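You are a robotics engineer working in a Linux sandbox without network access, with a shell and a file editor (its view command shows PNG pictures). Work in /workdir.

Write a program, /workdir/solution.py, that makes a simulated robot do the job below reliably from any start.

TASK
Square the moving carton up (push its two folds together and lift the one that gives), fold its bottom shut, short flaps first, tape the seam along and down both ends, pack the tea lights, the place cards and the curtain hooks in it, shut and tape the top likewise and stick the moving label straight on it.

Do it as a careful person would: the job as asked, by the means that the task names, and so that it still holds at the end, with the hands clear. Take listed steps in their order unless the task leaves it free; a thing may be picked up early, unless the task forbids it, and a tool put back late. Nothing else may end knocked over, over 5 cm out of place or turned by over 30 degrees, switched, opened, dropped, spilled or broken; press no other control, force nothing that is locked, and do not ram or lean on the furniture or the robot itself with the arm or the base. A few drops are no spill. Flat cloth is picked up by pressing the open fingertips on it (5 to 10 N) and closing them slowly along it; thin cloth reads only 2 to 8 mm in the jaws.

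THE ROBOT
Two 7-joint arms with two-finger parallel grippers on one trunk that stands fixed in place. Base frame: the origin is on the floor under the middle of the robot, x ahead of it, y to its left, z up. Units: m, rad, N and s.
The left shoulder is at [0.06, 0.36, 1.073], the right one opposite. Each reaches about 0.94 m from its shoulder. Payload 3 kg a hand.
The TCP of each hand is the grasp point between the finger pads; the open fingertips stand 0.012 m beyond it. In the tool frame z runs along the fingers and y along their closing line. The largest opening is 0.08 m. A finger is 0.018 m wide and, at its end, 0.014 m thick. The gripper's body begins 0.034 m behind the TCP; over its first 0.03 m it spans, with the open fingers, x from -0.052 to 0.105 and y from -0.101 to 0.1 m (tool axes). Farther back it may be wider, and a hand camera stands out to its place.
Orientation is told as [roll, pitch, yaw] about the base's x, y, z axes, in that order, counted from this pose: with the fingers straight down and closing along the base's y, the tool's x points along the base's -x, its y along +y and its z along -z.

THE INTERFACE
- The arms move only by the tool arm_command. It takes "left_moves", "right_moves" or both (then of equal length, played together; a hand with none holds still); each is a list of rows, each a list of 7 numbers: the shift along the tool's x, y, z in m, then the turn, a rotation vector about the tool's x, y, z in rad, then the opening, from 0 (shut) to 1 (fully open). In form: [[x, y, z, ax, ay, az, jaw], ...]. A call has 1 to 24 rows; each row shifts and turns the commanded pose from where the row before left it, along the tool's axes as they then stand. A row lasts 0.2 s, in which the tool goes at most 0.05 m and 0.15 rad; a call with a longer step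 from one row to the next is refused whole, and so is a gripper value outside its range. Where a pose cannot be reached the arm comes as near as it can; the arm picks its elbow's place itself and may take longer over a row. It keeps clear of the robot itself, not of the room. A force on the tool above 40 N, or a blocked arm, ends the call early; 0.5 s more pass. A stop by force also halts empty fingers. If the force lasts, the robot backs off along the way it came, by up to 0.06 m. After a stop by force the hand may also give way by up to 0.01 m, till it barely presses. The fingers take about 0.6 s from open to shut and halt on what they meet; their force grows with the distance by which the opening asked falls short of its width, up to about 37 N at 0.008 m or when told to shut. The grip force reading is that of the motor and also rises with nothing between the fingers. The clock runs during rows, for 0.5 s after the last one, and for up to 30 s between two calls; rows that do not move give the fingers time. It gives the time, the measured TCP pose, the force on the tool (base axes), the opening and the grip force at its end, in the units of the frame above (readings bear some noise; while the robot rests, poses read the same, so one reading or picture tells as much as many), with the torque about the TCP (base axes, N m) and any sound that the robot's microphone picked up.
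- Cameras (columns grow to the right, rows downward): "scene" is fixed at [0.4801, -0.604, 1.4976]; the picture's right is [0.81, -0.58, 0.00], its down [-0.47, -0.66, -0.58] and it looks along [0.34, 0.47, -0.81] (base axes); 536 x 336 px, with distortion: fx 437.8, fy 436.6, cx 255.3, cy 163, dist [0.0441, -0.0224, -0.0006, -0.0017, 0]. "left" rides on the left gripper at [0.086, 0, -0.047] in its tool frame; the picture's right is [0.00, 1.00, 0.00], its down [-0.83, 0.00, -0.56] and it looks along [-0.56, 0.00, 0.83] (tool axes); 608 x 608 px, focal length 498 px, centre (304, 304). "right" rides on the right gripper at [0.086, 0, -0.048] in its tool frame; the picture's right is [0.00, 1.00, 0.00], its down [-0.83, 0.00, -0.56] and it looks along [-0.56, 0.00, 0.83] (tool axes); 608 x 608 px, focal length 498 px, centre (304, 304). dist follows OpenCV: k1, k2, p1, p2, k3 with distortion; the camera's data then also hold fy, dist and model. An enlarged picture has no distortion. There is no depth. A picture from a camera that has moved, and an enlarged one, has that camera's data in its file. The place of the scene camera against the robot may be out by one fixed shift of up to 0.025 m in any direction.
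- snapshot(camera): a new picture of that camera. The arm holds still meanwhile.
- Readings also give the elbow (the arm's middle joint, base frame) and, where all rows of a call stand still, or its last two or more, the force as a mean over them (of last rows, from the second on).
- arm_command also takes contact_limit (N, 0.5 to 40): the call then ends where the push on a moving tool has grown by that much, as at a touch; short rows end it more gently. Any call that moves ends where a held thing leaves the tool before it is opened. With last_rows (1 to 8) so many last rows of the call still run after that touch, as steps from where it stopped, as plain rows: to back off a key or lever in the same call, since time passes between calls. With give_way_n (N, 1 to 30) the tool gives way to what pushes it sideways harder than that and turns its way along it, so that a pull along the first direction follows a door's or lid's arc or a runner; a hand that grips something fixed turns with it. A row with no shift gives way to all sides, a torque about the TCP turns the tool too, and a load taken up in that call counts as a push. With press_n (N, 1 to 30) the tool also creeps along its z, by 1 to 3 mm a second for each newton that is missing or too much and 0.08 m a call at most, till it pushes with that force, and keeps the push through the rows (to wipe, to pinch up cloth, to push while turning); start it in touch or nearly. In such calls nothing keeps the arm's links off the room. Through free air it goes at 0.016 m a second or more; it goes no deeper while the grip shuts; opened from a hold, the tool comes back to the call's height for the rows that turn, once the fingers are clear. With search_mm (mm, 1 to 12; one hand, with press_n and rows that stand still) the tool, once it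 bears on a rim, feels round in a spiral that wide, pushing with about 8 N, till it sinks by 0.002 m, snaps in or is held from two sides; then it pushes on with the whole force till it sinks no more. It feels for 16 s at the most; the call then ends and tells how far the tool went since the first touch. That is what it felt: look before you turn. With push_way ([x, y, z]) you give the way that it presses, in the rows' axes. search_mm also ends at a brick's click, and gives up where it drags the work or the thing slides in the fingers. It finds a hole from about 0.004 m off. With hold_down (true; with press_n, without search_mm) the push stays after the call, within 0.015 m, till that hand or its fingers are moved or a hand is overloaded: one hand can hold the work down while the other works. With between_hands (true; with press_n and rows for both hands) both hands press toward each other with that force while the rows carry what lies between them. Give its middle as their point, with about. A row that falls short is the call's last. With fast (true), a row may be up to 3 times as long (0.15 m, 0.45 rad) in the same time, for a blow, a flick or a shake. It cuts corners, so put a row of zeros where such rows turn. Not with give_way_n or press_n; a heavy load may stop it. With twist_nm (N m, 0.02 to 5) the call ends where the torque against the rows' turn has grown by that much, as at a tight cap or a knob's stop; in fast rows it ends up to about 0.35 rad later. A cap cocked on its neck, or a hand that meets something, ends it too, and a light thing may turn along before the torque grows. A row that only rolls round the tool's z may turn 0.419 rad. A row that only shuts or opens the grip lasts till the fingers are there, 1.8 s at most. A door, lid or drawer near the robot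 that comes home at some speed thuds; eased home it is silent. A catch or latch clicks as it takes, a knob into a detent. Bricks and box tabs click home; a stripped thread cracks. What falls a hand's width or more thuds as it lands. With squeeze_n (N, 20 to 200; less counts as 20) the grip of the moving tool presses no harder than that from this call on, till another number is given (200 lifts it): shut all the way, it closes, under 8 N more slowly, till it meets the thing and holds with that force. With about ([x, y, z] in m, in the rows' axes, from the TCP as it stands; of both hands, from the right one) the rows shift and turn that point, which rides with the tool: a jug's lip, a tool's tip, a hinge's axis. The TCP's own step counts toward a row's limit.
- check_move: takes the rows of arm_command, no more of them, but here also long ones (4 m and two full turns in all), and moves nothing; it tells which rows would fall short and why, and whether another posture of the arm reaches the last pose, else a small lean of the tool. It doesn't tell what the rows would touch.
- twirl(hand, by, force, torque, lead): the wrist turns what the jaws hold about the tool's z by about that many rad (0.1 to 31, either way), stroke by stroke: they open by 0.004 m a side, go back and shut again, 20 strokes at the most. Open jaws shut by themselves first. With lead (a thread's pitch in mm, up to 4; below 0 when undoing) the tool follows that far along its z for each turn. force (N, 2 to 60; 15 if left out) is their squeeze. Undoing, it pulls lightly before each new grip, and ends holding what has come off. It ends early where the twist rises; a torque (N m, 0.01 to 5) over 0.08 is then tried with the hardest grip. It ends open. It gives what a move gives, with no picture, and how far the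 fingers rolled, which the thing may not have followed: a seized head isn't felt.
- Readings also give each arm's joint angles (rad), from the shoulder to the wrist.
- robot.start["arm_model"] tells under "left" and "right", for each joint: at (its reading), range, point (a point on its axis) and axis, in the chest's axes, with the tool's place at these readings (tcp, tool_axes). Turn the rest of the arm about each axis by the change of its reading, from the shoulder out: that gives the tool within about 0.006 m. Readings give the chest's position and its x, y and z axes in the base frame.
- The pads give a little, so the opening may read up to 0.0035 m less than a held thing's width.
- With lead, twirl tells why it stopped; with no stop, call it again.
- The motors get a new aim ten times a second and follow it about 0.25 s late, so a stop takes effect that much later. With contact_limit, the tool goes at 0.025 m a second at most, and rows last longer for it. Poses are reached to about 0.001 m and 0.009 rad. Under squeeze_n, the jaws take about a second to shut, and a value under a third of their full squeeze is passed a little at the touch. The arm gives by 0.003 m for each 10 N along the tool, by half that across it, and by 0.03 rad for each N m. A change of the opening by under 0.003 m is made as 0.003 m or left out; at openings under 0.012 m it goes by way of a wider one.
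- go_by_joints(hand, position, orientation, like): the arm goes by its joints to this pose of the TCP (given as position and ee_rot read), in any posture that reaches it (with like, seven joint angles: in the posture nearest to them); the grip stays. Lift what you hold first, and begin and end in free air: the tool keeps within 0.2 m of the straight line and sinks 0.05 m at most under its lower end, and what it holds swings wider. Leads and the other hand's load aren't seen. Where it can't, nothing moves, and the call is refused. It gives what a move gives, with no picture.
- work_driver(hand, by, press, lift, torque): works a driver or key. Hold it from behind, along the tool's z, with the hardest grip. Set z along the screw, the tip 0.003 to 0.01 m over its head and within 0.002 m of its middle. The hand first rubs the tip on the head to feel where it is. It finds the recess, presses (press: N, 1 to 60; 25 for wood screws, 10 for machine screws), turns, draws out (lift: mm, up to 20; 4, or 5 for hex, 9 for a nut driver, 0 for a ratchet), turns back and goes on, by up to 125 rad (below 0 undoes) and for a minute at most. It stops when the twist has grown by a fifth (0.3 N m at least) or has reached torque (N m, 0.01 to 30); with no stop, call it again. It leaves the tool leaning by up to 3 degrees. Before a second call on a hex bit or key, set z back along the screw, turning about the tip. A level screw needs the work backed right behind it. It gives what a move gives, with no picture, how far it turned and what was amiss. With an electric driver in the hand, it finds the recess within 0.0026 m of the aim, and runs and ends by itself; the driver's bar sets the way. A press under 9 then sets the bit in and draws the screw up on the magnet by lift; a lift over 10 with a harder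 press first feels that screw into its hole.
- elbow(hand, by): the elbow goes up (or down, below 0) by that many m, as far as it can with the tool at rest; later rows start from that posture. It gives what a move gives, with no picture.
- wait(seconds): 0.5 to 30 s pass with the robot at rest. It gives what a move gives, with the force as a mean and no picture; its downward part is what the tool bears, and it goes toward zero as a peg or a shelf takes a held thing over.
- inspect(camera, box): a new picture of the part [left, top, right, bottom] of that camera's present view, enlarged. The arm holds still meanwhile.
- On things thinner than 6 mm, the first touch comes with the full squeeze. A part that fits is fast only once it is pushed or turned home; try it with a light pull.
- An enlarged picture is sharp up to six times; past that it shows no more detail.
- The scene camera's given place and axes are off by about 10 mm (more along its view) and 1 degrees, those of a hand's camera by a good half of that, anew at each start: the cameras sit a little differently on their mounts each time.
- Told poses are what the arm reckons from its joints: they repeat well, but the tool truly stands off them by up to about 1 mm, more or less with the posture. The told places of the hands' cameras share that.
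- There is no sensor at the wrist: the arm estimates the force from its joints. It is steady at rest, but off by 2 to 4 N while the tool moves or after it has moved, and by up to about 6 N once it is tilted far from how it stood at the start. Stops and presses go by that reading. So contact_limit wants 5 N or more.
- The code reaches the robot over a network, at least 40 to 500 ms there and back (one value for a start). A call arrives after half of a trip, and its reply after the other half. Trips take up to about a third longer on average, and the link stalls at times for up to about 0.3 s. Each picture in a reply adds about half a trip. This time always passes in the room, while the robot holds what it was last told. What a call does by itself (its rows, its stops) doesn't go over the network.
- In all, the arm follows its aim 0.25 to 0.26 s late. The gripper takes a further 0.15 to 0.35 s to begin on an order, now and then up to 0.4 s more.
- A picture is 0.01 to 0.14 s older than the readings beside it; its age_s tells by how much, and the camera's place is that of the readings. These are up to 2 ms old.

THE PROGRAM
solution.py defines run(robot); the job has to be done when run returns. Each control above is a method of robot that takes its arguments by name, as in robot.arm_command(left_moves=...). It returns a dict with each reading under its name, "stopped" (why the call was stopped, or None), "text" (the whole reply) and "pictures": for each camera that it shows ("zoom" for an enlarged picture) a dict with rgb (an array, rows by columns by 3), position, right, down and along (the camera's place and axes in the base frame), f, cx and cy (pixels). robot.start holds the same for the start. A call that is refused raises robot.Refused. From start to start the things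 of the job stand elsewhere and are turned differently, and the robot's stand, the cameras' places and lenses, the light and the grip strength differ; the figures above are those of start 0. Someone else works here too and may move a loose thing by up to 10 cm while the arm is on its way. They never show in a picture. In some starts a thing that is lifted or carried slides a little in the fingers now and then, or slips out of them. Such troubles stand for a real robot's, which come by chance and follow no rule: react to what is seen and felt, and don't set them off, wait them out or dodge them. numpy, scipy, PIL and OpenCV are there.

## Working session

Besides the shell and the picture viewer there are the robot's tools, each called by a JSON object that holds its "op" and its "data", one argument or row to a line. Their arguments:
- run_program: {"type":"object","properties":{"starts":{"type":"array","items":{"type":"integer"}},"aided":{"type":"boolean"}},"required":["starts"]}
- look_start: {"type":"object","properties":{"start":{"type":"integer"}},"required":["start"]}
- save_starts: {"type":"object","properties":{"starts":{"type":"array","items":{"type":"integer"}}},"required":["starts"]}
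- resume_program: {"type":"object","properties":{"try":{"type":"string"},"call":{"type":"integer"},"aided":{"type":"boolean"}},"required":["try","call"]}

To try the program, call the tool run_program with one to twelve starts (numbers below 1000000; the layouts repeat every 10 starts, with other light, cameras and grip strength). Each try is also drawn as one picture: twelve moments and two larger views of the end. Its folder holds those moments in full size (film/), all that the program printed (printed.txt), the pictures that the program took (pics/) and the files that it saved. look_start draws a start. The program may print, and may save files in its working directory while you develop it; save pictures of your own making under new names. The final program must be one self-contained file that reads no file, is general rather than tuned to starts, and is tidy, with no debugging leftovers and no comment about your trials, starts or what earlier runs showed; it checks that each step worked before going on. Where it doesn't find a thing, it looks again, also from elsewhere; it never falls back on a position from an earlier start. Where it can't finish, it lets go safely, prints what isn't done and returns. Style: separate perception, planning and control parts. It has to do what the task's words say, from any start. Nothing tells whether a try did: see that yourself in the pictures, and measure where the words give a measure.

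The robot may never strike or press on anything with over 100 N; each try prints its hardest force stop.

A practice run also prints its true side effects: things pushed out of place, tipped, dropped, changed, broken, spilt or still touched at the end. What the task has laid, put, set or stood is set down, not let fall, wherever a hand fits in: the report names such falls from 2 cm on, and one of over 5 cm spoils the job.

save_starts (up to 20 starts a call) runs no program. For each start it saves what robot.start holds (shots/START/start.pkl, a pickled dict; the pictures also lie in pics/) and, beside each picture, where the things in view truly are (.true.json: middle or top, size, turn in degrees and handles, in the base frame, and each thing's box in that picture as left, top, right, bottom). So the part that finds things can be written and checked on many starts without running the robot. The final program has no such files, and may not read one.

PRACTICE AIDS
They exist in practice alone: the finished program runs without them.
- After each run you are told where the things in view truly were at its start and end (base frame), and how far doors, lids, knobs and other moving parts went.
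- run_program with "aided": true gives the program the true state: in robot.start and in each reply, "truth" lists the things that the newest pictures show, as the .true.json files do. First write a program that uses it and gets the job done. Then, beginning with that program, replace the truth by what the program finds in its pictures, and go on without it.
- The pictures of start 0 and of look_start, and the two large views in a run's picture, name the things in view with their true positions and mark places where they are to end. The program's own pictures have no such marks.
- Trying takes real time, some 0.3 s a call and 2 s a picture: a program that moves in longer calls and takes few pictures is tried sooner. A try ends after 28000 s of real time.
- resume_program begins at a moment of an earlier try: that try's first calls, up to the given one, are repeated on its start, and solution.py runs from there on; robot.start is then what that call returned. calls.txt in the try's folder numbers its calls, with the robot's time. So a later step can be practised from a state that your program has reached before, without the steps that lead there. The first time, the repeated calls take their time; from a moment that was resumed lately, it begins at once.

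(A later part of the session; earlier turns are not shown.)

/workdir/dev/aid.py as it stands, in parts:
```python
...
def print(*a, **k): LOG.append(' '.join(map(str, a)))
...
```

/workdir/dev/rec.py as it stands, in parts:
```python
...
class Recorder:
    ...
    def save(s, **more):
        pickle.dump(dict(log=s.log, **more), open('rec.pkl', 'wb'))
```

{"op": "run_program", "data": {
  "starts": [40,41,42,43,44,45,46,47,48,49],
  "aided": true
}}

```text
start 40: the program ran to its end; ended at 417 s after 149 calls; force stops 0; side effects: none; picture: runs/078_start40/film.png
truly, at the start (base frame, m): moving carton middle [0.738, -0.127, 0.742], turned -94.0 degrees; tea lights middle [0.657, 0.07, 0.77], turned -7.0 degrees; moving carton inside top [0.693, -0.124, 0.823], turned -94.0 degrees; place cards middle [0.636, 0.19, 0.764], turned -93.0 degrees; curtain hooks middle [0.721, 0.186, 0.766], turned -84.0 degrees; moving label middle [0.851, 0.138, 0.824], turned -89.0 degrees; moving carton back bottom flap middle [0.637, -0.281, 0.751], turned to 0.0 degrees (shut 90.0, open 0.0); black felt board middle [0.771, 0.147, 0.744], turned -89.0 degrees; moving carton right bottom flap middle [0.639, -0.311, 0.745], turned to -0.0 degrees (shut 90.0, open 0.0); moving carton front bottom flap middle [0.647, -0.121, 0.742], turned to 0.0 degrees (shut 90.0, open 0.0); moving carton left bottom flap middle [0.652, -0.091, 0.748], turned to 0.0 degrees (shut 90.0, open 0.0); moving carton back wall middle [0.728, -0.286, 0.751], turned to 178.0 degrees (shut 90.0, open 0.0); moving carton right wall middle [0.726, -0.317, 0.745], turned to 2.0 degrees (shut 90.0, open 0.0); label feeder middle [0.877, 0.138, 0.786], turned -89.0 degrees
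truly, at the end (base frame, m): moving carton middle [0.672, -0.141, 0.871], turned 175.0 degrees; tea lights middle [0.657, 0.07, 0.77], turned -7.0 degrees; moving carton inside top [0.666, -0.222, 0.916], turned 175.0 degrees; place cards middle [0.636, 0.19, 0.764], turned -93.0 degrees; curtain hooks middle [0.721, 0.186, 0.766], turned -84.0 degrees; moving label middle [0.851, 0.138, 0.824], turned -89.0 degrees; red tape gun middle [0.768, -0.665, 0.786], turned -3.0 degrees; moving carton back wall middle [0.653, -0.303, 0.871], turned to 92.4 degrees (shut 90.0, open 0.0); moving carton back bottom flap middle [0.656, -0.263, 0.922], turned to 90.2 degrees (shut 90.0, open 0.0); moving carton back top flap middle [0.653, -0.303, 0.78], turned to 0.9 degrees (shut 90.0, open 0.0); moving carton right bottom flap middle [0.591, -0.218, 0.918], turned to 89.9 degrees (shut 90.0, open 0.0); moving carton front bottom flap middle [0.669, -0.181, 0.922], turned to 90.2 degrees (shut 90.0, open 0.0); moving carton left top flap middle [0.774, -0.231, 0.784], turned to 0.0 degrees (shut 90.0, open 0.0); moving carton right wall middle [0.551, -0.213, 0.871], turned to 87.6 degrees (shut 90.0, open 0.0); moving carton right top flap middle [0.551, -0.213, 0.784], turned to -0.0 degrees (shut 90.0, open 0.0)
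truly, parts that move: moving carton back bottom flap turns from 90 (shut) to 0 (open) degrees: 0 at the start, -5.3 to 90.3 on the way, 90.2 at the end; moving carton right bottom flap turns from 90 (shut) to 0 (open) degrees: -0 at the start, -0 to 98 on the way, 89.9 at the end; moving carton front bottom flap turns from 90 (shut) to 0 (open) degrees: 0 at the start, -1.2 to 90.3 on the way, 90.2 at the end; moving carton left bottom flap turns from 90 (shut) to 0 (open) degrees: 0 at the start, 0 to 98.3 on the way, 89.9 at the end; moving carton back wall turns from 90 (shut) to 0 (open) degrees: 178 at the start, 45 to 178 on the way, 92.4 at the end; moving carton right wall turns from 90 (shut) to 0 (open) degrees: 2 at the start, 2 to 135 on the way, 87.6 at the end; moving carton back top flap turns from 90 (shut) to 0 (open) degrees: 0 at the start, -0.2 to 4.3 on the way, 0.9 at the end; moving carton right top flap turns from 90 (shut) to 0 (open) degrees: -0 at the start, -0 to -0 on the way, -0 at the end
FAILED Trouble('the arm stopped: stopped in row 19 (right hand): the held thing left the tool; the commanded pose is now the measured one') [('tape', 1143), ('put_gun_back', 1105), ('move', 1367)] [ 0

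start 41: the program ran to its end; ended at 581 s after 227 calls; force stops 1, the hardest at 42 N; side effects: curtain hooks is still touched; picture: runs/078_start41/film.png
truly, at the start (base frame, m): moving carton middle [0.736, -0.14, 0.742], turned -93.0 degrees; tea lights middle [0.671, 0.054, 0.77], turned -6.0 degrees; moving carton inside top [0.692, -0.137, 0.823], turned -93.0 degrees; place cards middle [0.646, 0.173, 0.764], turned -92.0 degrees; curtain hooks middle [0.732, 0.171, 0.766], turned -83.0 degrees; moving label middle [0.864, 0.126, 0.824], turned -88.0 degrees; black felt board middle [0.783, 0.133, 0.744], turned -88.0 degrees; moving carton back bottom flap middle [0.636, -0.295, 0.751], turned to 0.0 degrees (shut 90.0, open 0.0); moving carton back wall middle [0.728, -0.3, 0.751], turned to 178.0 degrees (shut 90.0, open 0.0); label feeder middle [0.889, 0.127, 0.786], turned -88.0 degrees; moving carton left bottom flap middle [0.65, -0.105, 0.748], turned to 0.0 degrees (shut 90.0, open 0.0); moving carton front bottom flap middle [0.645, -0.135, 0.742], turned to 0.0 degrees (shut 90.0, open 0.0); moving carton left wall middle [0.738, -0.11, 0.748], turned to 2.0 degrees (shut 90.0, open 0.0); moving carton back top flap middle [0.819, -0.304, 0.751], turned to 0.0 degrees (shut 90.0, open 0.0); moving carton left top flap middle [0.825, -0.114, 0.748], turned to 0.0 degrees (shut 90.0, open 0.0)
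truly, at the end (base frame, m): moving carton middle [0.682, -0.08, 0.792], turned -3.0 degrees; tea lights middle [0.605, -0.161, 0.768], turned -96.0 degrees; moving carton inside top [0.677, -0.162, 0.748], turned -3.0 degrees; place cards middle [0.652, 0.093, 0.764], turned -93.0 degrees; curtain hooks middle [0.642, 0.071, 0.802], turned -88.0 degrees; moving label middle [0.864, 0.126, 0.824], turned -88.0 degrees; black felt board middle [0.783, 0.133, 0.744], turned -88.0 degrees; moving carton front top flap middle [0.683, -0.061, 0.879], turned to -27.8 degrees (shut 90.0, open 0.0); moving carton front bottom flap middle [0.679, -0.121, 0.742], turned to 90.0 degrees (shut 90.0, open 0.0); label feeder middle [0.89, 0.127, 0.786], turned -88.0 degrees; moving carton left wall middle [0.563, -0.155, 0.792], turned to 91.9 degrees (shut 90.0, open 0.0); moving carton left bottom flap middle [0.603, -0.159, 0.745], turned to 89.7 degrees (shut 90.0, open 0.0); moving carton left top flap middle [0.563, -0.155, 0.88], turned to 0.0 degrees (shut 90.0, open 0.0); moving carton right bottom flap middle [0.745, -0.164, 0.745], turned to 89.7 degrees (shut 90.0, open 0.0); moving carton right wall middle [0.786, -0.168, 0.792], turned to 91.9 degrees (shut 90.0, open 0.0); moving carton back bottom flap middle [0.669, -0.202, 0.742], turned to 90.0 degrees (shut 90.0, open 0.0)
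truly, parts that move: moving carton back bottom flap turns from 90 (shut) to 0 (open) degrees: 0 at the start, -3.4 to 90.3 on the way, 90 at the end; moving carton back wall turns from 90 (shut) to 0 (open) degrees: 178 at the start, 45 to 178 on the way, 88.1 at the end; moving carton left bottom flap turns from 90 (shut) to 0 (open) degrees: 0 at the start, 0 to 98.3 on the way, 89.7 at the end; moving carton front bottom flap turns from 90 (shut) to 0 (open) degrees: 0 at the start, -1 to 90.3 on the way, 90 at the end; moving carton left wall turns from 90 (shut) to 0 (open) degrees: 2 at the start, 2 to 135 on the way, 91.9 at the end; moving carton back top flap turns from 90 (shut) to 0 (open) degrees: 0 at the start, -59.6 to 4.6 on the way, -28.4 at the end; moving carton left top flap turns from 90 (shut) to 0 (open) degrees: 0 at the start, 0 to 0 on the way, 0 at the end; moving carton front top flap turns from 90 (shut) to 0 (open) degrees: 0 at the start, -58.6 to 2.2 on the way, -27.8 at the end
FAILED Trouble('the arm stopped: stopped in row 3 (left hand): the force on the tool passed its limit at 42 N (the readings are from after the stop); the commanded pose is now the measured one') [('pa

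start 42: the program ran to its end; ended at 1050 s after 359 calls; force stops 0; side effects: none; picture: runs/078_start42/film.png
truly, at the start (base frame, m): moving carton middle [0.755, -0.23, 0.742], turned -90.0 degrees; tea lights middle [0.65, -0.03, 0.77], turned -8.0 degrees; moving carton inside top [0.71, -0.23, 0.823], turned -90.0 degrees; place cards middle [0.63, 0.09, 0.764], turned -94.0 degrees; curtain hooks middle [0.715, 0.085, 0.766], turned -85.0 degrees; moving label middle [0.845, 0.035, 0.824], turned -90.0 degrees; moving carton back bottom flap middle [0.664, -0.39, 0.751], turned to 0.0 degrees (shut 90.0, open 0.0); moving carton right bottom flap middle [0.667, -0.42, 0.745], turned to -0.0 degrees (shut 90.0, open 0.0); black felt board middle [0.765, 0.045, 0.744], turned -90.0 degrees; moving carton back wall middle [0.755, -0.39, 0.751], turned to 178.0 degrees (shut 90.0, open 0.0); moving carton right wall middle [0.755, -0.421, 0.745], turned to 2.0 degrees (shut 90.0, open 0.0); moving carton front bottom flap middle [0.664, -0.23, 0.742], turned to 0.0 degrees (shut 90.0, open 0.0); moving carton left bottom flap middle [0.667, -0.2, 0.748], turned to 0.0 degrees (shut 90.0, open 0.0); label feeder middle [0.871, 0.035, 0.786], turned -90.0 degrees; moving carton left wall middle [0.755, -0.2, 0.748], turned to 2.0 degrees (shut 90.0, open 0.0); moving carton back top flap middle [0.846, -0.39, 0.751], turned to 0.0 degrees (shut 90.0, open 0.0)
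truly, at the end (base frame, m): moving carton middle [0.672, -0.163, 0.792], turned -2.0 degrees; moving label middle [0.672, -0.205, 0.845], turned -92.0 degrees; moving carton back top flap middle [0.662, -0.286, 0.843], turned to 90.0 degrees (shut 90.0, open 0.0); moving carton left top flap middle [0.595, -0.244, 0.839], turned to 89.8 degrees (shut 90.0, open 0.0); moving carton front top flap middle [0.671, -0.204, 0.843], turned to 90.1 degrees (shut 90.0, open 0.0)
truly, parts that move: moving carton back bottom flap turns from 90 (shut) to 0 (open) degrees: 0 at the start, -5.4 to 90.3 on the way, 90 at the end; moving carton right bottom flap turns from 90 (shut) to 0 (open) degrees: -0 at the start, -0 to 98.1 on the way, 89.7 at the end; moving carton back wall turns from 90 (shut) to 0 (open) degrees: 178 at the start, 45 to 178 on the way, 88 at the end; moving carton right wall turns from 90 (shut) to 0 (open) degrees: 2 at the start, 2 to 135 on the way, 92 at the end; moving carton front bottom flap turns from 90 (shut) to 0 (open) degrees: 0 at the start, -1.4 to 90.3 on the way, 90 at the end; moving carton left bottom flap turns from 90 (shut) to 0 (open) degrees: 0 at the start, 0 to 98.4 on the way, 89.7 at the end; moving carton left wall turns from 90 (shut) to 0 (open) degrees: 2 at the start, 2 to 135 on the way, 92 at the end; moving carton back top flap turns from 90 (shut) to 0 (open) degrees: 0 at the start, -60 to 90.3 on the way, 90 at the end
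   #354 label:1265  r F[-5 -2 10] e[0 1 4]

start 43: the program ran to its end; ended at 691 s after 255 calls; force stops 1, the hardest at 48 N; side effects: moving carton left top is still touched; picture: runs/078_start43/film.png
truly, at the start (base frame, m): moving carton middle [0.714, -0.177, 0.742], turned -83.0 degrees; tea lights middle [0.664, 0.078, 0.77], turned -12.0 degrees; moving carton inside top [0.67, -0.183, 0.823], turned -83.0 degrees; place cards middle [0.652, 0.199, 0.764], turned -98.0 degrees; curtain hooks middle [0.736, 0.189, 0.766], turned -89.0 degrees; moving label middle [0.863, 0.13, 0.824], turned -94.0 degrees; moving carton left bottom flap middle [0.624, -0.158, 0.748], turned to 0.0 degrees (shut 90.0, open 0.0); moving carton front bottom flap middle [0.624, -0.188, 0.742], turned to 0.0 degrees (shut 90.0, open 0.0); moving carton back bottom flap middle [0.642, -0.347, 0.751], turned to 0.0 degrees (shut 90.0, open 0.0); moving carton left wall middle [0.711, -0.147, 0.748], turned to 2.0 degrees (shut 90.0, open 0.0); moving carton back wall middle [0.733, -0.336, 0.751], turned to 178.0 degrees (shut 90.0, open 0.0); moving carton right bottom flap middle [0.65, -0.376, 0.745], turned to -0.0 degrees (shut 90.0, open 0.0); moving carton right wall middle [0.737, -0.366, 0.745], turned to 2.0 degrees (shut 90.0, open 0.0); moving carton left top flap middle [0.798, -0.137, 0.748], turned to 0.0 degrees (shut 90.0, open 0.0); moving carton front top flap middle [0.805, -0.166, 0.742], turned to 0.0 degrees (shut 90.0, open 0.0); moving carton back top flap middle [0.824, -0.325, 0.751], turned to 0.0 degrees (shut 90.0, open 0.0)
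truly, at the end (base frame, m): moving carton middle [0.691, -0.07, 0.792], turned -4.0 degrees; tea lights middle [0.614, -0.151, 0.768], turned -97.0 degrees; place cards middle [0.689, -0.143, 0.758], turned -94.0 degrees; curtain hooks middle [0.688, -0.154, 0.79], turned -94.0 degrees; moving label middle [0.863, 0.13, 0.824], turned -94.0 degrees; moving carton left top flap middle [0.574, -0.144, 0.88], turned to 0.2 degrees (shut 90.0, open 0.0); moving carton back top flap middle [0.678, -0.253, 0.879], turned to -28.0 degrees (shut 90.0, open 0.0); moving carton right top flap middle [0.763, -0.157, 0.861], turned to 57.2 degrees (shut 90.0, open 0.0); moving carton front top flap middle [0.693, -0.051, 0.879], turned to -27.9 degrees (shut 90.0, open 0.0); moving carton back wall middle [0.68, -0.234, 0.792], turned to 90.1 degrees (shut 90.0, open 0.0); moving carton left wall middle [0.574, -0.144, 0.792], turned to 89.9 degrees (shut 90.0, open 0.0); moving carton left bottom flap middle [0.615, -0.147, 0.745], turned to 89.7 degrees (shut 90.0, open 0.0); moving carton back bottom flap middle [0.683, -0.193, 0.742], turned to 90.0 degrees (shut 90.0, open 0.0); moving carton front bottom flap middle [0.688, -0.111, 0.742], turned to 90.0 degrees (shut 90.0, open 0.0); moving carton right wall middle [0.797, -0.16, 0.792], turned to 89.9 degrees (shut 90.0, open 0.0); moving carton right bottom flap middle [0.757, -0.157, 0.745], turned to 89.7 degrees (shut 90.0, open 0.0)
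truly, parts that move: moving carton left bottom flap turns from 90 (shut) to 0 (open) degrees: 0 at the start, 0 to 98.6 on the way, 89.7 at the end; moving carton front bottom flap turns from 90 (shut) to 0 (open) degrees: 0 at the start, -0.9 to 90.3 on the way, 90 at the end; moving carton back bottom flap turns from 90 (shut) to 0 (open) degrees: 0 at the start, -3.7 to 90.3 on the way, 90 at the end; moving carton left wall turns from 90 (shut) to 0 (open) degrees: 2 at the start, 2 to 135 on the way, 89.9 at the end; moving carton back wall turns from 90 (shut) to 0 (open) degrees: 178 at the start, 45 to 178 on the way, 90.1 at the end; moving carton right bottom flap turns from 90 (shut) to 0 (open) degrees: -0 at the start, -0 to 98.2 on the way, 89.7 at the end; moving carton right wall turns from 90 (shut) to 0 (open) degrees: 2 at the start, 2 to 135 on the way, 89.9 at the end; moving carton left top flap turns from 90 (shut) to 0 (open) degrees: 0 at the start, 0 to 0.5 on the way, 0.2 at the end
FAILED Trouble('the arm stopped: stopped in row 20 (right hand): the force on the tool passed its limit at 48 N (the readings are from after the stop); the commanded pose is now the measured one') [('

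start 44: the program ran to its end; ended at 75 s after 44 calls; force stops 0; side effects: moving carton is still touched; moving carton right is still touched; moving carton back is still touched; moving carton left is still touched; picture: runs/078_start44/film.png
truly, at the start (base frame, m): tea lights middle [0.705, -0.086, 0.77], turned -3.0 degrees; moving carton inside top [0.752, -0.272, 0.823], turned -94.0 degrees; place cards middle [0.674, 0.031, 0.764], turned -89.0 degrees; curtain hooks middle [0.759, 0.034, 0.766], turned -80.0 degrees; moving label middle [0.893, -0.003, 0.824], turned -85.0 degrees; black felt board middle [0.812, -0.001, 0.744], turned -85.0 degrees; label feeder middle [0.919, -0.001, 0.786], turned -85.0 degrees; moving carton back bottom flap middle [0.695, -0.428, 0.751], turned to 0.0 degrees (shut 90.0, open 0.0); moving carton right bottom flap middle [0.697, -0.459, 0.745], turned to -0.0 degrees (shut 90.0, open 0.0); moving carton front bottom flap middle [0.705, -0.269, 0.742], turned to 0.0 degrees (shut 90.0, open 0.0); moving carton left bottom flap middle [0.711, -0.239, 0.748], turned to 0.0 degrees (shut 90.0, open 0.0); moving carton back wall middle [0.786, -0.435, 0.751], turned to 178.0 degrees (shut 90.0, open 0.0); moving carton right wall middle [0.784, -0.465, 0.745], turned to 2.0 degrees (shut 90.0, open 0.0); red t-shirt middle [0.858, 0.428, 0.772], its own corners (two of the hem, then the upper outer ends) [[0.779, 0.423, 0.741], [0.851, 0.432, 0.741], [0.907, 0.329, 0.741], [0.803, 0.505, 0.741]], the middle of its top edge [0.942, 0.405, 0.745], 20% lying open; moving carton left wall middle [0.799, -0.245, 0.748], turned to 2.0 degrees (shut 90.0, open 0.0)
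truly, at the end (base frame, m): moving carton middle [0.675, -0.345, 0.794], turned -74.0 degrees; tea lights middle [0.705, -0.086, 0.77], turned -3.0 degrees; moving carton inside top [0.642, -0.394, 0.866], turned -74.0 degrees; moving label middle [0.893, -0.003, 0.824], turned -85.0 degrees; moving carton left wall middle [0.664, -0.311, 0.899], turned to 66.6 degrees (shut 90.0, open 0.0); moving carton right wall middle [0.72, -0.5, 0.793], turned to 66.6 degrees (shut 90.0, open 0.0); moving carton back wall middle [0.709, -0.466, 0.898], turned to 113.4 degrees (shut 90.0, open 0.0); moving carton left bottom flap middle [0.58, -0.335, 0.899], turned to 0.0 degrees (shut 90.0, open 0.0); moving carton left top flap middle [0.748, -0.287, 0.899], turned to 0.0 degrees (shut 90.0, open 0.0); moving carton right bottom flap middle [0.636, -0.524, 0.793], turned to -0.0 degrees (shut 90.0, open 0.0); moving carton right top flap middle [0.804, -0.476, 0.794], turned to -0.0 degrees (shut 90.0, open 0.0); moving carton back bottom flap middle [0.622, -0.492, 0.898], turned to 0.0 degrees (shut 90.0, open 0.0); moving carton back top flap middle [0.797, -0.441, 0.898], turned to 0.0 degrees (shut 90.0, open 0.0); moving carton front bottom flap middle [0.587, -0.37, 0.794], turned to 0.0 degrees (shut 90.0, open 0.0); moving carton front top flap middle [0.762, -0.319, 0.795], turned to 0.0 degrees (shut 90.0, open 0.0); red tape gun middle [0.801, -0.692, 0.769], turned 7.0 degrees
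truly, parts that move: moving carton back bottom flap turns from 90 (shut) to 0 (open) degrees: 0 at the start, 0 to 0 on the way, 0 at the end; moving carton right bottom flap turns from 90 (shut) to 0 (open) degrees: -0 at the start, -0 to -0 on the way, -0 at the end; moving carton front bottom flap turns from 90 (shut) to 0 (open) degrees: 0 at the start, 0 to 0 on the way, 0 at the end; moving carton left bottom flap turns from 90 (shut) to 0 (open) degrees: 0 at the start, 0 to 0 on the way, 0 at the end; moving carton back wall turns from 90 (shut) to 0 (open) degrees: 178 at the start, 113.2 to 178 on the way, 113.4 at the end; moving carton right wall turns from 90 (shut) to 0 (open) degrees: 2 at the start, 2 to 66.8 on the way, 66.6 at the end; moving carton left wall turns from 90 (shut) to 0 (open) degrees: 2 at the start, 2 to 66.8 on the way, 66.6 at the end; moving carton right top flap turns from 90 (shut) to 0 (open) degrees: -0 at the start, -0 to -0 on the way, -0 at the end
FAILED Trouble('the left hand fell short by 0.032 m and 11 degrees') [('square_up', 986), ('together', 847), ('move', 1367)] [ 0.4  1.1  0.6  1.3 -0.2  0.3 -0.6] [-0.4  1.4 -0.1  0.4  0.6  1.8  0.8]

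start 45: the program ran to its end; ended at 683 s after 265 calls; force stops 1, the hardest at 44 N; side effects: moving carton left top is still touched; picture: runs/078_start45/film.png
truly, at the start (base frame, m): moving carton middle [0.721, -0.081, 0.742], turned -79.0 degrees; tea lights middle [0.681, 0.113, 0.77], turned -5.0 degrees; moving carton inside top [0.677, -0.089, 0.823], turned -79.0 degrees; place cards middle [0.655, 0.232, 0.764], turned -91.0 degrees; curtain hooks middle [0.74, 0.231, 0.766], turned -82.0 degrees; moving label middle [0.872, 0.188, 0.824], turned -87.0 degrees; moving carton back bottom flap middle [0.662, -0.255, 0.751], turned to 0.0 degrees (shut 90.0, open 0.0); moving carton front bottom flap middle [0.632, -0.098, 0.742], turned to 0.0 degrees (shut 90.0, open 0.0); moving carton left bottom flap middle [0.63, -0.067, 0.748], turned to 0.0 degrees (shut 90.0, open 0.0); moving carton right bottom flap middle [0.671, -0.284, 0.745], turned to -0.0 degrees (shut 90.0, open 0.0); moving carton back wall middle [0.752, -0.238, 0.751], turned to 178.0 degrees (shut 90.0, open 0.0); black felt board middle [0.792, 0.194, 0.744], turned -87.0 degrees; moving carton left wall middle [0.716, -0.051, 0.748], turned to 2.0 degrees (shut 90.0, open 0.0); moving carton right wall middle [0.757, -0.267, 0.745], turned to 2.0 degrees (shut 90.0, open 0.0)
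truly, at the end (base frame, m): moving carton middle [0.726, -0.094, 0.792], turned -3.0 degrees; tea lights middle [0.649, -0.172, 0.768], turned -96.0 degrees; place cards middle [0.719, -0.179, 0.758], turned -94.0 degrees; curtain hooks middle [0.72, -0.18, 0.79], turned -95.0 degrees; moving label middle [0.872, 0.188, 0.824], turned -87.0 degrees; moving carton left top flap middle [0.614, -0.17, 0.88], turned to 6.1 degrees (shut 90.0, open 0.0); moving carton back top flap middle [0.716, -0.276, 0.879], turned to -27.9 degrees (shut 90.0, open 0.0); moving carton front top flap middle [0.727, -0.075, 0.879], turned to -27.1 degrees (shut 90.0, open 0.0); moving carton right top flap middle [0.808, -0.18, 0.871], turned to 38.0 degrees (shut 90.0, open 0.0); moving carton back wall middle [0.717, -0.257, 0.792], turned to 90.1 degrees (shut 90.0, open 0.0); moving carton left wall middle [0.61, -0.169, 0.792], turned to 89.9 degrees (shut 90.0, open 0.0); moving carton left bottom flap middle [0.65, -0.171, 0.745], turned to 89.7 degrees (shut 90.0, open 0.0); moving carton back bottom flap middle [0.719, -0.216, 0.742], turned to 90.0 degrees (shut 90.0, open 0.0); moving carton front bottom flap middle [0.724, -0.134, 0.742], turned to 90.0 degrees (shut 90.0, open 0.0); moving carton right wall middle [0.833, -0.182, 0.792], turned to 89.9 degrees (shut 90.0, open 0.0); moving carton right bottom flap middle [0.793, -0.179, 0.745], turned to 89.7 degrees (shut 90.0, open 0.0)
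truly, parts that move: moving carton back bottom flap turns from 90 (shut) to 0 (open) degrees: 0 at the start, -6.1 to 90.3 on the way, 90 at the end; moving carton front bottom flap turns from 90 (shut) to 0 (open) degrees: 0 at the start, 0 to 90.3 on the way, 90 at the end; moving carton left bottom flap turns from 90 (shut) to 0 (open) degrees: 0 at the start, 0 to 97.5 on the way, 89.7 at the end; moving carton right bottom flap turns from 90 (shut) to 0 (open) degrees: -0 at the start, -0 to 97.1 on the way, 89.7 at the end; moving carton back wall turns from 90 (shut) to 0 (open) degrees: 178 at the start, 45 to 178 on the way, 90.1 at the end; moving carton left wall turns from 90 (shut) to 0 (open) degrees: 2 at the start, 2 to 135 on the way, 89.9 at the end; moving carton right wall turns from 90 (shut) to 0 (open) degrees: 2 at the start, 2 to 135 on the way, 89.9 at the end; moving carton back top flap turns from 90 (shut) to 0 (open) degrees: 0 at the start, -59.3 to 6 on the way, -27.9 at the end
FAILED Trouble('the arm stopped: stopped in row 21 (right hand): the force on the tool passed its limit at 44 N (the readings are from after the stop); the commanded pose is now the measured one') [('

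start 46: the program ran to its end; ended at 78 s after 51 calls; force stops 0; side effects: moving carton is still touched; moving carton right is still touched; moving carton back is still touched; moving carton left is still touched; picture: runs/078_start46/film.png
truly, at the start (base frame, m): moving carton middle [0.717, -0.151, 0.742], turned -67.0 degrees; tea lights middle [0.668, 0.057, 0.77], turned -5.0 degrees; moving carton inside top [0.676, -0.168, 0.823], turned -67.0 degrees; place cards middle [0.642, 0.176, 0.764], turned -91.0 degrees; curtain hooks middle [0.727, 0.175, 0.766], turned -82.0 degrees; moving label middle [0.859, 0.132, 0.824], turned -87.0 degrees; moving carton left bottom flap middle [0.625, -0.156, 0.748], turned to 0.0 degrees (shut 90.0, open 0.0); moving carton front bottom flap middle [0.633, -0.186, 0.742], turned to 0.0 degrees (shut 90.0, open 0.0); black felt board middle [0.779, 0.138, 0.744], turned -87.0 degrees; moving carton back bottom flap middle [0.694, -0.333, 0.751], turned to 0.0 degrees (shut 90.0, open 0.0); moving carton right bottom flap middle [0.71, -0.36, 0.745], turned to -0.0 degrees (shut 90.0, open 0.0); moving carton left wall middle [0.706, -0.123, 0.748], turned to 2.0 degrees (shut 90.0, open 0.0); label feeder middle [0.885, 0.133, 0.786], turned -87.0 degrees; moving carton back wall middle [0.779, -0.298, 0.751], turned to 178.0 degrees (shut 90.0, open 0.0); moving carton right wall middle [0.79, -0.326, 0.745], turned to 2.0 degrees (shut 90.0, open 0.0); red t-shirt middle [0.808, 0.578, 0.772], its own corners (two of the hem, then the upper outer ends) [[0.729, 0.573, 0.741], [0.801, 0.582, 0.741], [0.857, 0.479, 0.741], [0.753, 0.655, 0.741]], the middle of its top edge [0.892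, 0.555, 0.745], 20% lying open
truly, at the end (base frame, m): moving carton middle [0.7, -0.219, 0.806], turned -67.0 degrees; tea lights middle [0.668, 0.057, 0.77], turned -5.0 degrees; moving carton inside top [0.677, -0.28, 0.872], turned -67.0 degrees; moving label middle [0.859, 0.132, 0.824], turned -87.0 degrees; moving carton left wall middle [0.686, -0.186, 0.934], turned to 84.6 degrees (shut 90.0, open 0.0); moving carton back wall middle [0.742, -0.318, 0.929], turned to 95.4 degrees (shut 90.0, open 0.0); moving carton left top flap middle [0.766, -0.152, 0.934], turned to 0.0 degrees (shut 90.0, open 0.0); moving carton right bottom flap middle [0.675, -0.385, 0.801], turned to -0.0 degrees (shut 90.0, open 0.0); moving carton left bottom flap middle [0.605, -0.22, 0.934], turned to 0.0 degrees (shut 90.0, open 0.0); moving carton back bottom flap middle [0.658, -0.354, 0.929], turned to 0.0 degrees (shut 90.0, open 0.0); moving carton front top flap middle [0.784, -0.183, 0.806], turned to 0.0 degrees (shut 90.0, open 0.0); moving carton back top flap middle [0.826, -0.283, 0.929], turned to 0.0 degrees (shut 90.0, open 0.0); moving carton front bottom flap middle [0.616, -0.254, 0.806], turned to 0.1 degrees (shut 90.0, open 0.0); red tape gun middle [0.771, -0.596, 0.769], turned 10.0 degrees; black felt board middle [0.779, 0.138, 0.744], turned -87.0 degrees; label feeder middle [0.885, 0.133, 0.786], turned -87.0 degrees
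truly, parts that move: moving carton left bottom flap turns from 90 (shut) to 0 (open) degrees: 0 at the start, 0 to 0 on the way, 0 at the end; moving carton front bottom flap turns from 90 (shut) to 0 (open) degrees: 0 at the start, 0 to 0.1 on the way, 0.1 at the end; moving carton back bottom flap turns from 90 (shut) to 0 (open) degrees: 0 at the start, 0 to 0 on the way, 0 at the end; moving carton right bottom flap turns from 90 (shut) to 0 (open) degrees: -0 at the start, -0 to -0 on the way, -0 at the end; moving carton left wall turns from 90 (shut) to 0 (open) degrees: 2 at the start, 2 to 84.6 on the way, 84.6 at the end; moving carton back wall turns from 90 (shut) to 0 (open) degrees: 178 at the start, 95.4 to 178 on the way, 95.4 at the end; moving carton right wall turns from 90 (shut) to 0 (open) degrees: 2 at the start, 2 to 84.5 on the way, 84.5 at the end; moving carton back top flap turns from 90 (shut) to 0 (open) degrees: 0 at the start, 0 to 0 on the way, 0 at the end
FAILED Trouble('the right hand fell short by 0.009 m and 6 degrees') [('square_up', 986), ('together', 847), ('move', 1367)] [-0.   1.   0.8  1.7 -0.2 -0.1 -0.8] [-0.3  1.4  0.2  0.4  0.4  1.8  1. ]

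start 47: the program ran to its end; ended at 966 s after 359 calls; force stops 0; side effects: none; picture: runs/078_start47/film.png
truly, at the start (base frame, m): moving carton middle [0.733, -0.238, 0.742], turned -98.0 degrees; tea lights middle [0.66, -0.034, 0.77], turned -4.0 degrees; moving carton inside top [0.689, -0.232, 0.823], turned -98.0 degrees; place cards middle [0.632, 0.084, 0.764], turned -90.0 degrees; curtain hooks middle [0.718, 0.085, 0.766], turned -81.0 degrees; moving label middle [0.851, 0.044, 0.824], turned -86.0 degrees; moving carton back bottom flap middle [0.621, -0.383, 0.751], turned to 0.0 degrees (shut 90.0, open 0.0); moving carton front bottom flap middle [0.643, -0.225, 0.742], turned to 0.0 degrees (shut 90.0, open 0.0); moving carton left bottom flap middle [0.651, -0.196, 0.748], turned to 0.0 degrees (shut 90.0, open 0.0); moving carton back wall middle [0.711, -0.396, 0.751], turned to 178.0 degrees (shut 90.0, open 0.0); moving carton left wall middle [0.737, -0.208, 0.748], turned to 2.0 degrees (shut 90.0, open 0.0); moving carton back top flap middle [0.802, -0.409, 0.751], turned to 0.0 degrees (shut 90.0, open 0.0); black felt board middle [0.77, 0.049, 0.744], turned -86.0 degrees; moving carton left top flap middle [0.824, -0.22, 0.748], turned to 0.0 degrees (shut 90.0, open 0.0); moving carton front top flap middle [0.824, -0.25, 0.742], turned to 0.0 degrees (shut 90.0, open 0.0)
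truly, at the end (base frame, m): moving carton middle [0.663, -0.159, 0.792], turned -6.0 degrees; moving label middle [0.667, -0.201, 0.845], turned -96.0 degrees; moving carton left top flap middle [0.588, -0.232, 0.839], turned to 89.9 degrees (shut 90.0, open 0.0); moving carton front top flap middle [0.659, -0.199, 0.843], turned to 90.2 degrees (shut 90.0, open 0.0); moving carton back top flap middle [0.658, -0.282, 0.843], turned to 90.0 degrees (shut 90.0, open 0.0)
truly, parts that move: moving carton back bottom flap turns from 90 (shut) to 0 (open) degrees: 0 at the start, -3.7 to 90.3 on the way, 90 at the end; moving carton front bottom flap turns from 90 (shut) to 0 (open) degrees: 0 at the start, -1 to 90.3 on the way, 90 at the end; moving carton left bottom flap turns from 90 (shut) to 0 (open) degrees: 0 at the start, 0 to 98.9 on the way, 89.7 at the end; moving carton back wall turns from 90 (shut) to 0 (open) degrees: 178 at the start, 45 to 178 on the way, 92.3 at the end; moving carton left wall turns from 90 (shut) to 0 (open) degrees: 2 at the start, 2 to 135 on the way, 87.7 at the end; moving carton back top flap turns from 90 (shut) to 0 (open) degrees: 0 at the start, -58.8 to 90.3 on the way, 90 at the end; moving carton left top flap turns from 90 (shut) to 0 (open) degrees: 0 at the start, 0 to 98.1 on the way, 89.9 at the end; moving carton front top flap turns from 90 (shut) to 0 (open) degrees: 0 at the start, -59.1 to 90.3 on the way, 90.2 at the end
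   #354 label:1265  r F[-2 -1 11] e[0 1 4]

start 48: the program ran to its end; ended at 601 s after 237 calls; force stops 1, the hardest at 47 N; side effects: moving carton right top is still touched; picture: runs/078_start48/film.png
truly, at the start (base frame, m): moving carton middle [0.71, -0.219, 0.742], turned -95.0 degrees; tea lights middle [0.635, 0.021, 0.77], turned -7.0 degrees; moving carton inside top [0.666, -0.215, 0.823], turned -95.0 degrees; place cards middle [0.614, 0.14, 0.764], turned -93.0 degrees; curtain hooks middle [0.699, 0.136, 0.766], turned -84.0 degrees; moving label middle [0.83, 0.088, 0.824], turned -89.0 degrees; moving carton back bottom flap middle [0.606, -0.37, 0.751], turned to 0.0 degrees (shut 90.0, open 0.0); moving carton back wall middle [0.697, -0.378, 0.751], turned to 178.0 degrees (shut 90.0, open 0.0); moving carton front bottom flap middle [0.619, -0.211, 0.742], turned to 0.0 degrees (shut 90.0, open 0.0); moving carton left bottom flap middle [0.626, -0.181, 0.748], turned to 0.0 degrees (shut 90.0, open 0.0); moving carton left wall middle [0.713, -0.188, 0.748], turned to 2.0 degrees (shut 90.0, open 0.0); moving carton back top flap middle [0.788, -0.386, 0.751], turned to 0.0 degrees (shut 90.0, open 0.0); black felt board middle [0.749, 0.097, 0.744], turned -89.0 degrees; moving carton front top flap middle [0.801, -0.226, 0.742], turned to 0.0 degrees (shut 90.0, open 0.0); moving carton left top flap middle [0.8, -0.196, 0.748], turned to 0.0 degrees (shut 90.0, open 0.0); label feeder middle [0.856, 0.088, 0.786], turned -89.0 degrees
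truly, at the end (base frame, m): moving carton middle [0.657, -0.139, 0.792], turned -3.0 degrees; tea lights middle [0.584, -0.222, 0.768], turned -95.0 degrees; place cards middle [0.657, -0.213, 0.759], turned -93.0 degrees; curtain hooks middle [0.655, -0.224, 0.791], turned -93.0 degrees; moving label middle [0.83, 0.088, 0.824], turned -89.0 degrees; moving carton right top flap middle [0.763, -0.227, 0.88], turned to 1.9 degrees (shut 90.0, open 0.0); moving carton back top flap middle [0.648, -0.323, 0.879], turned to -28.8 degrees (shut 90.0, open 0.0); moving carton front top flap middle [0.658, -0.12, 0.879], turned to -27.9 degrees (shut 90.0, open 0.0); moving carton right wall middle [0.764, -0.227, 0.792], turned to 89.9 degrees (shut 90.0, open 0.0); moving carton back wall middle [0.649, -0.303, 0.792], turned to 90.1 degrees (shut 90.0, open 0.0); moving carton right bottom flap middle [0.724, -0.225, 0.745], turned to 89.8 degrees (shut 90.0, open 0.0); moving carton left top flap middle [0.541, -0.216, 0.88], turned to 0.0 degrees (shut 90.0, open 0.0); moving carton back bottom flap middle [0.651, -0.262, 0.742], turned to 90.0 degrees (shut 90.0, open 0.0); moving carton front bottom flap middle [0.655, -0.18, 0.742], turned to 90.1 degrees (shut 90.0, open 0.0); moving carton left wall middle [0.541, -0.216, 0.792], turned to 89.9 degrees (shut 90.0, open 0.0); moving carton left bottom flap middle [0.582, -0.218, 0.745], turned to 89.8 degrees (shut 90.0, open 0.0)
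truly, parts that move: moving carton back bottom flap turns from 90 (shut) to 0 (open) degrees: 0 at the start, -6 to 90.3 on the way, 90 at the end; moving carton back wall turns from 90 (shut) to 0 (open) degrees: 178 at the start, 45 to 178 on the way, 90.1 at the end; moving carton front bottom flap turns from 90 (shut) to 0 (open) degrees: 0 at the start, -0.1 to 90.3 on the way, 90.1 at the end; moving carton left bottom flap turns from 90 (shut) to 0 (open) degrees: 0 at the start, 0 to 97 on the way, 89.8 at the end; moving carton left wall turns from 90 (shut) to 0 (open) degrees: 2 at the start, 2 to 135 on the way, 89.9 at the end; moving carton back top flap turns from 90 (shut) to 0 (open) degrees: 0 at the start, -60.6 to 7.3 on the way, -28.8 at the end; moving carton front top flap turns from 90 (shut) to 0 (open) degrees: 0 at the start, -59 to 1.7 on the way, -27.9 at the end; moving carton left top flap turns from 90 (shut) to 0 (open) degrees: 0 at the start, 0 to 0 on the way, 0 at the end
FAILED Trouble('the arm stopped: stopped in row 21 (right hand): the force on the tool passed its limit at 47 N (the readings are from after the stop); the commanded pose is now the measured one') [('

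start 49: the program ran to its end; ended at 970 s after 348 calls; force stops 0; side effects: none; picture: runs/078_start49/film.png
truly, at the start (base frame, m): moving carton middle [0.725, -0.13, 0.742], turned -89.0 degrees; tea lights middle [0.657, 0.054, 0.77], turned -5.0 degrees; moving carton inside top [0.68, -0.131, 0.823], turned -89.0 degrees; place cards middle [0.631, 0.173, 0.764], turned -91.0 degrees; curtain hooks middle [0.716, 0.172, 0.766], turned -82.0 degrees; moving label middle [0.848, 0.129, 0.824], turned -87.0 degrees; moving carton back bottom flap middle [0.637, -0.292, 0.751], turned to 0.0 degrees (shut 90.0, open 0.0); moving carton right bottom flap middle [0.641, -0.322, 0.745], turned to -0.0 degrees (shut 90.0, open 0.0); moving carton back wall middle [0.728, -0.29, 0.751], turned to 178.0 degrees (shut 90.0, open 0.0); moving carton right wall middle [0.729, -0.32, 0.745], turned to 2.0 degrees (shut 90.0, open 0.0); black felt board middle [0.768, 0.135, 0.744], turned -87.0 degrees; moving carton front bottom flap middle [0.633, -0.132, 0.742], turned to 0.0 degrees (shut 90.0, open 0.0); moving carton left bottom flap middle [0.637, -0.102, 0.748], turned to 0.0 degrees (shut 90.0, open 0.0); moving carton left wall middle [0.724, -0.1, 0.748], turned to 2.0 degrees (shut 90.0, open 0.0); moving carton back top flap middle [0.819, -0.288, 0.751], turned to 0.0 degrees (shut 90.0, open 0.0); label feeder middle [0.874, 0.131, 0.786], turned -87.0 degrees
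truly, at the end (base frame, m): moving carton middle [0.668, -0.142, 0.792], turned -4.0 degrees; moving label middle [0.669, -0.184, 0.845], turned -94.0 degrees; moving carton back top flap middle [0.655, -0.265, 0.843], turned to 90.0 degrees (shut 90.0, open 0.0); moving carton left top flap middle [0.589, -0.221, 0.839], turned to 89.8 degrees (shut 90.0, open 0.0); moving carton front top flap middle [0.666, -0.183, 0.843], turned to 90.1 degrees (shut 90.0, open 0.0)
truly, parts that move: moving carton back bottom flap turns from 90 (shut) to 0 (open) degrees: 0 at the start, -3.5 to 90.3 on the way, 90 at the end; moving carton right bottom flap turns from 90 (shut) to 0 (open) degrees: -0 at the start, -0 to 98.1 on the way, 89.7 at the end; moving carton back wall turns from 90 (shut) to 0 (open) degrees: 178 at the start, 45 to 178 on the way, 88.1 at the end; moving carton right wall turns from 90 (shut) to 0 (open) degrees: 2 at the start, 2 to 135 on the way, 91.9 at the end; moving carton front bottom flap turns from 90 (shut) to 0 (open) degrees: 0 at the start, -1.2 to 90.3 on the way, 90 at the end; moving carton left bottom flap turns from 90 (shut) to 0 (open) degrees: 0 at the start, 0 to 97.6 on the way, 89.7 at the end; moving carton left wall turns from 90 (shut) to 0 (open) degrees: 2 at the start, 2 to 135 on the way, 91.9 at the end; moving carton back top flap turns from 90 (shut) to 0 (open) degrees: 0 at the start, -59.6 to 90.3 on the way, 90 at the end
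   #343 label:1265  r F[-3 -2  8] e[0 1 4]
```

```bash
cd /workdir; for s in 40 41 43 44 45 46 48; do echo "--- $s"; tail -7 runs/078_start$s/log.txt | cut -c1-330; done; grep -h -A1 'gun in hand' runs/078_*/log.txt | grep pitch; grep -h -B1 -A1 '== 2' runs/078_*/log.txt | grep carton | cut -c1-100
```

```text
--- 40
   #140 tape:1138  l F[-4  2 13] e[ 0 -1  8] 
   #141 tape:1138  l F[-4  1 13] e[ 0 -1  8] rip
   #142 tape:1138  l F[ 1  0 13] e[1 0 8] r F[-6  0 -2] e[ 1  2 -1] rip
   #143 tape:1138  l F[ 1  0 13] e[1 0 8] rip
   #144 tape:1139  l F[-1  1 12] e[1 0 8] snap
   #148 put_gun_back:1105  thud
FAILED Trouble('the arm stopped: stopped in row 19 (right hand): the held thing left the tool; the commanded pose is now the measured one') [('tape', 1143), ('put_gun_back', 1105), ('move', 1367)] [ 0.6  0.   0.   1.7  0.   1.3 -0.3] [ 0.6  0.8 -1.1  1.8  1.   0.9 -0.7]
--- 41
  tea lights (0.681 0.063 0.770|-88) guess (0.680 0.064 0.770|-88)
  carton (0.675 -0.162 0.793|-3) off [ 4 -1] corner 88 [0, None, -27, -28] tilt 90
  place cards (0.646 0.173 0.764|-92) guess (0.646 0.173 0.764|-92)
  carton (0.675 -0.162 0.793|-3) off [0 0] corner 88 [0, None, -27, -28] tilt 90
  curtain hooks (0.732 0.171 0.766|-83) guess (0.732 0.171 0.766|-83)
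   #225 bring_near:1213  l F[-3  0 29] e[ 1 -1 13] 
FAILED Trouble('the arm stopped: stopped in row 3 (left hand): the force on the tool passed its limit at 42 N (the readings are from after the stop); the commanded pose is now the measured one') [('pack', 1224), ('bring_near', 1215), ('move', 1367)] [-0.7  1.3  1.2  1.9 -1.1  0.7 -0.6] [ 0.8 -0.5 -0.7  2.1 -0.2  1.3 -0.8]
--- 43
  curtain hooks (0.633 0.080 0.766|-94) guess (0.634 0.080 0.766|-94)
  carton (0.674 -0.151 0.793|-5) off [0 0] corner 90 [0, None, -28, -28] tilt 90
== 8 fold the top shut (call 245, 644 s)
   #247 crease:1023  r F[-4 -1  6] e[ 0 -1  1] 
  carton (0.686 -0.152 0.793|-4) off [12  0] corner 90 [0, None, -27, -28] tilt 90
   #254 crease:1023  r F[-2 -2  6] e[0 0 0] 
FAILED Trouble('the arm stopped: stopped in row 20 (right hand): the force on the tool passed its limit at 48 N (the readings are from after the stop); the commanded pose is now the measured one') [('fold_flaps', 1064), ('crease', 1023), ('move', 1367)] [ 0.9 -0.1 -0.4  1.9  0.   1.2 -0.4] [ 0.8  0.6 -0.6  1.9  1.   0.9  1.3]
--- 44
   #32 drag_flat:958  r F[-3  2  8] e[0 0 0] 
   #33 drag_flat:960  r F[2 1 8] e[0 0 0] 
  flat (0.684 -0.384 0.740|16) guess (0.681 -0.385 0.740|16)
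   #40 square_up:982  l F[-7 22  6] e[2 8 0] r F[  5 -20  -1] e[  1 -13   3] 
   #42 square_up:983  l F[0 7 0] e[1 2 0] 
   #43 square_up:986  r F[ 1  0 -2] e[  2  -9 -26] 
FAILED Trouble('the left hand fell short by 0.032 m and 11 degrees') [('square_up', 986), ('together', 847), ('move', 1367)] [ 0.4  1.1  0.6  1.3 -0.2  0.3 -0.6] [-0.4  1.4 -0.1  0.4  0.6  1.8  0.8]
--- 45
  carton (0.682 -0.170 0.793|-7) off [-1  0] corner 90 [0, None, -27, -28] tilt 90
  curtain hooks (0.740 0.231 0.766|-82) guess (0.740 0.231 0.766|-82)
  curtain hooks (0.652 0.092 0.766|-87) guess (0.652 0.092 0.766|-87)
  carton (0.682 -0.170 0.793|-7) off [0 0] corner 90 [0, None, -27, -28] tilt 90
== 8 fold the top shut (call 255, 636 s)
  carton (0.722 -0.176 0.793|-3) off [40 -1] corner 90 [0, None, -27, -28] tilt 90
FAILED Trouble('the arm stopped: stopped in row 21 (right hand): the force on the tool passed its limit at 44 N (the readings are from after the stop); the commanded pose is now the measured one') [('fold_flaps', 1064), ('crease', 1023), ('move', 1367)] [ 0.6 -0.  -0.   1.8  0.1  1.2 -0.4] [ 0.7  0.6 -0.5  1.8  0.9  1.   1.3]
--- 46
  flat (0.715 -0.241 0.740|22) guess (0.708 -0.245 0.740|23)
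   #39 drag_flat:958  r F[-1 -3  7] e[0 0 0] 
   #40 drag_flat:960  r F[2 0 7] e[0 0 0] 
  flat (0.711 -0.243 0.740|23) guess (0.708 -0.245 0.740|23)
   #47 square_up:982  l F[-9 21  5] e[-2  9  0] r F[  9 -18   0] e[  3 -11   4] 
   #49 square_up:983  l F[-2  7 -1] e[ 0  3 -1] 
FAILED Trouble('the right hand fell short by 0.009 m and 6 degrees') [('square_up', 986), ('together', 847), ('move', 1367)] [-0.   1.   0.8  1.7 -0.2 -0.1 -0.8] [-0.3  1.4  0.2  0.4  0.4  1.8  1. ]
--- 48
  place cards (0.614 0.140 0.764|-93) guess (0.614 0.140 0.764|-93)
  carton (0.652 -0.221 0.793|-3) off [-2  0] corner 90 [0, None, -27, -28] tilt 90
  curtain hooks (0.699 0.136 0.766|-84) guess (0.699 0.136 0.766|-84)
  curtain hooks (0.605 0.010 0.766|-89) guess (0.606 0.009 0.766|-89)
  carton (0.652 -0.221 0.793|-3) off [0 0] corner 90 [0, None, -27, -28] tilt 90
== 8 fold the top shut (call 234, 591 s)
FAILED Trouble('the arm stopped: stopped in row 21 (right hand): the force on the tool passed its limit at 47 N (the readings are from after the stop); the commanded pose is now the measured one') [('fold_flaps', 1064), ('crease', 1023), ('move', 1367)] [ 0.9 -0.  -0.2  1.8  0.   1.2 -0.3] [ 0.9  0.7 -0.9  1.9  1.2  1.   1. ]
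   pitch, slide [-0.5 -1.8 -1. ] grip 29.5
   pitch, slide [-6.  -1.6 -1.3] grip 22.1
   pitch, slide [-0.  -0.3  0.5] grip 27.2
   pitch, slide [ 0.2 -0.2  1. ] grip 27.2
   pitch, slide [-0.3 -0.4  0.4] grip 28.9
   pitch, slide [ 0.  -2.2 -1.5] grip 30.6
   pitch, slide [ 0.1 -1.  -0.6] grip 40.0
   pitch, slide [ 0.4 -0.3 -0.8] grip 39.6
   pitch, slide [ 0.  -0.4 -0.2] grip 44.2
   pitch, slide [-0.5 -1.1 -0.6] grip 26.9
   pitch, slide [-0.3 -1.4 -0.6] grip 27.0
  carton (0.650 -0.287 0.871|57) off [-28  -8] corner 98 [0, 0, 0, 0] tilt 90
== 2 turn the carton to the working place (call 57, 108 s)
  carton (0.663 -0.221 0.871|-5) off [ 3 -1] corner 95 [0, 0, 0, 0] tilt 90
  carton (0.669 -0.276 0.871|50) off [3 3] corner 100 [0, 0, 0, 0] tilt 90
== 2 turn the carton to the working place (call 57, 108 s)
  carton (0.679 -0.160 0.871|-5) off [9 1] corner 93 [0, 0, 0, 0] tilt 90
  carton (0.648 -0.360 0.871|51) off [-1  1] corner 100 [0, 0, 0, 0] tilt 90
== 2 turn the carton to the working place (call 57, 120 s)
  carton (0.656 -0.241 0.871|-5) off [6 0] corner 94 [0, 0, 0, 0] tilt 90
  carton (0.668 -0.247 0.871|50) off [1 3] corner 101 [0, 0, 0, 0] tilt 90
== 2 turn the carton to the working place (call 56, 110 s)
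  carton (0.679 -0.150 0.871|-5) off [9 1] corner 94 [0, 0, 0, 0] tilt 90
  carton (0.679 -0.216 0.871|51) off [3 3] corner 100 [0, 0, 0, 0] tilt 90
== 2 turn the carton to the working place (call 56, 104 s)
  carton (0.686 -0.169 0.871|-8) off [5 2] corner 96 [0, 0, 0, 0] tilt 90
  carton (0.659 -0.366 0.871|51) off [2 3] corner 100 [0, 0, 0, 0] tilt 90
== 2 turn the carton to the working place (call 56, 106 s)
  carton (0.667 -0.240 0.871|-5) off [7 1] corner 95 [0, 0, 0, 0] tilt 90
  carton (0.648 -0.312 0.871|51) off [-3  0] corner 100 [0, 0, 0, 0] tilt 90
== 2 turn the carton to the working place (call 57, 101 s)
  carton (0.659 -0.220 0.871|-3) off [9 0] corner 95 [0, 0, 0, 0] tilt 90
  carton (0.657 -0.277 0.871|50) off [1 4] corner 101 [0, 0, 0, 0] tilt 90
== 2 turn the carton to the working place (call 57, 107 s)
  carton (0.667 -0.220 0.871|-5) off [7 1] corner 96 [0, 0, 0, 0] tilt 90
```

```bash
cd /workdir; ls runs/078_start40/film; tail -12 runs/078_start40/calls.txt | cut -c1-200; python3 - <<'E'
from PIL import Image
import glob
ims=[]
for s in (40,41,43,48):
    fs=sorted(glob.glob('runs/078_start%d/film/*.png'%s))[-3:]
    ims+= [Image.open(f).convert('RGB') for f in fs]
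print([i.size for i in ims[:3]])
W=Image.new('RGB',(1650,4*345))
for i,im in enumerate(ims): W.paste(im.resize((550,345)),(i%3*550,i//3*345))
W.save('v/a.png')
E
```

```text
00_0s.png
01_19s.png
02_44s.png
03_63s.png
04_82s.png
05_111s.png
06_131s.png
07_206s.png
08_252s.png
09_307s.png
10_386s.png
11_417s.png
138 389.9 s arm_command
139 393.7 s arm_command
140 395.9 s arm_command
141 397.6 s arm_command
142 399.4 s arm_command
143 401.7 s arm_command
144 405.6 s arm_command
145 407.2 s arm_command
146 409.4 s go_by_joints
147 412.0 s arm_command
148 416.5 s arm_command
149 416.7 s snapshot
[(640, 400), (640, 400), (640, 400)]
```

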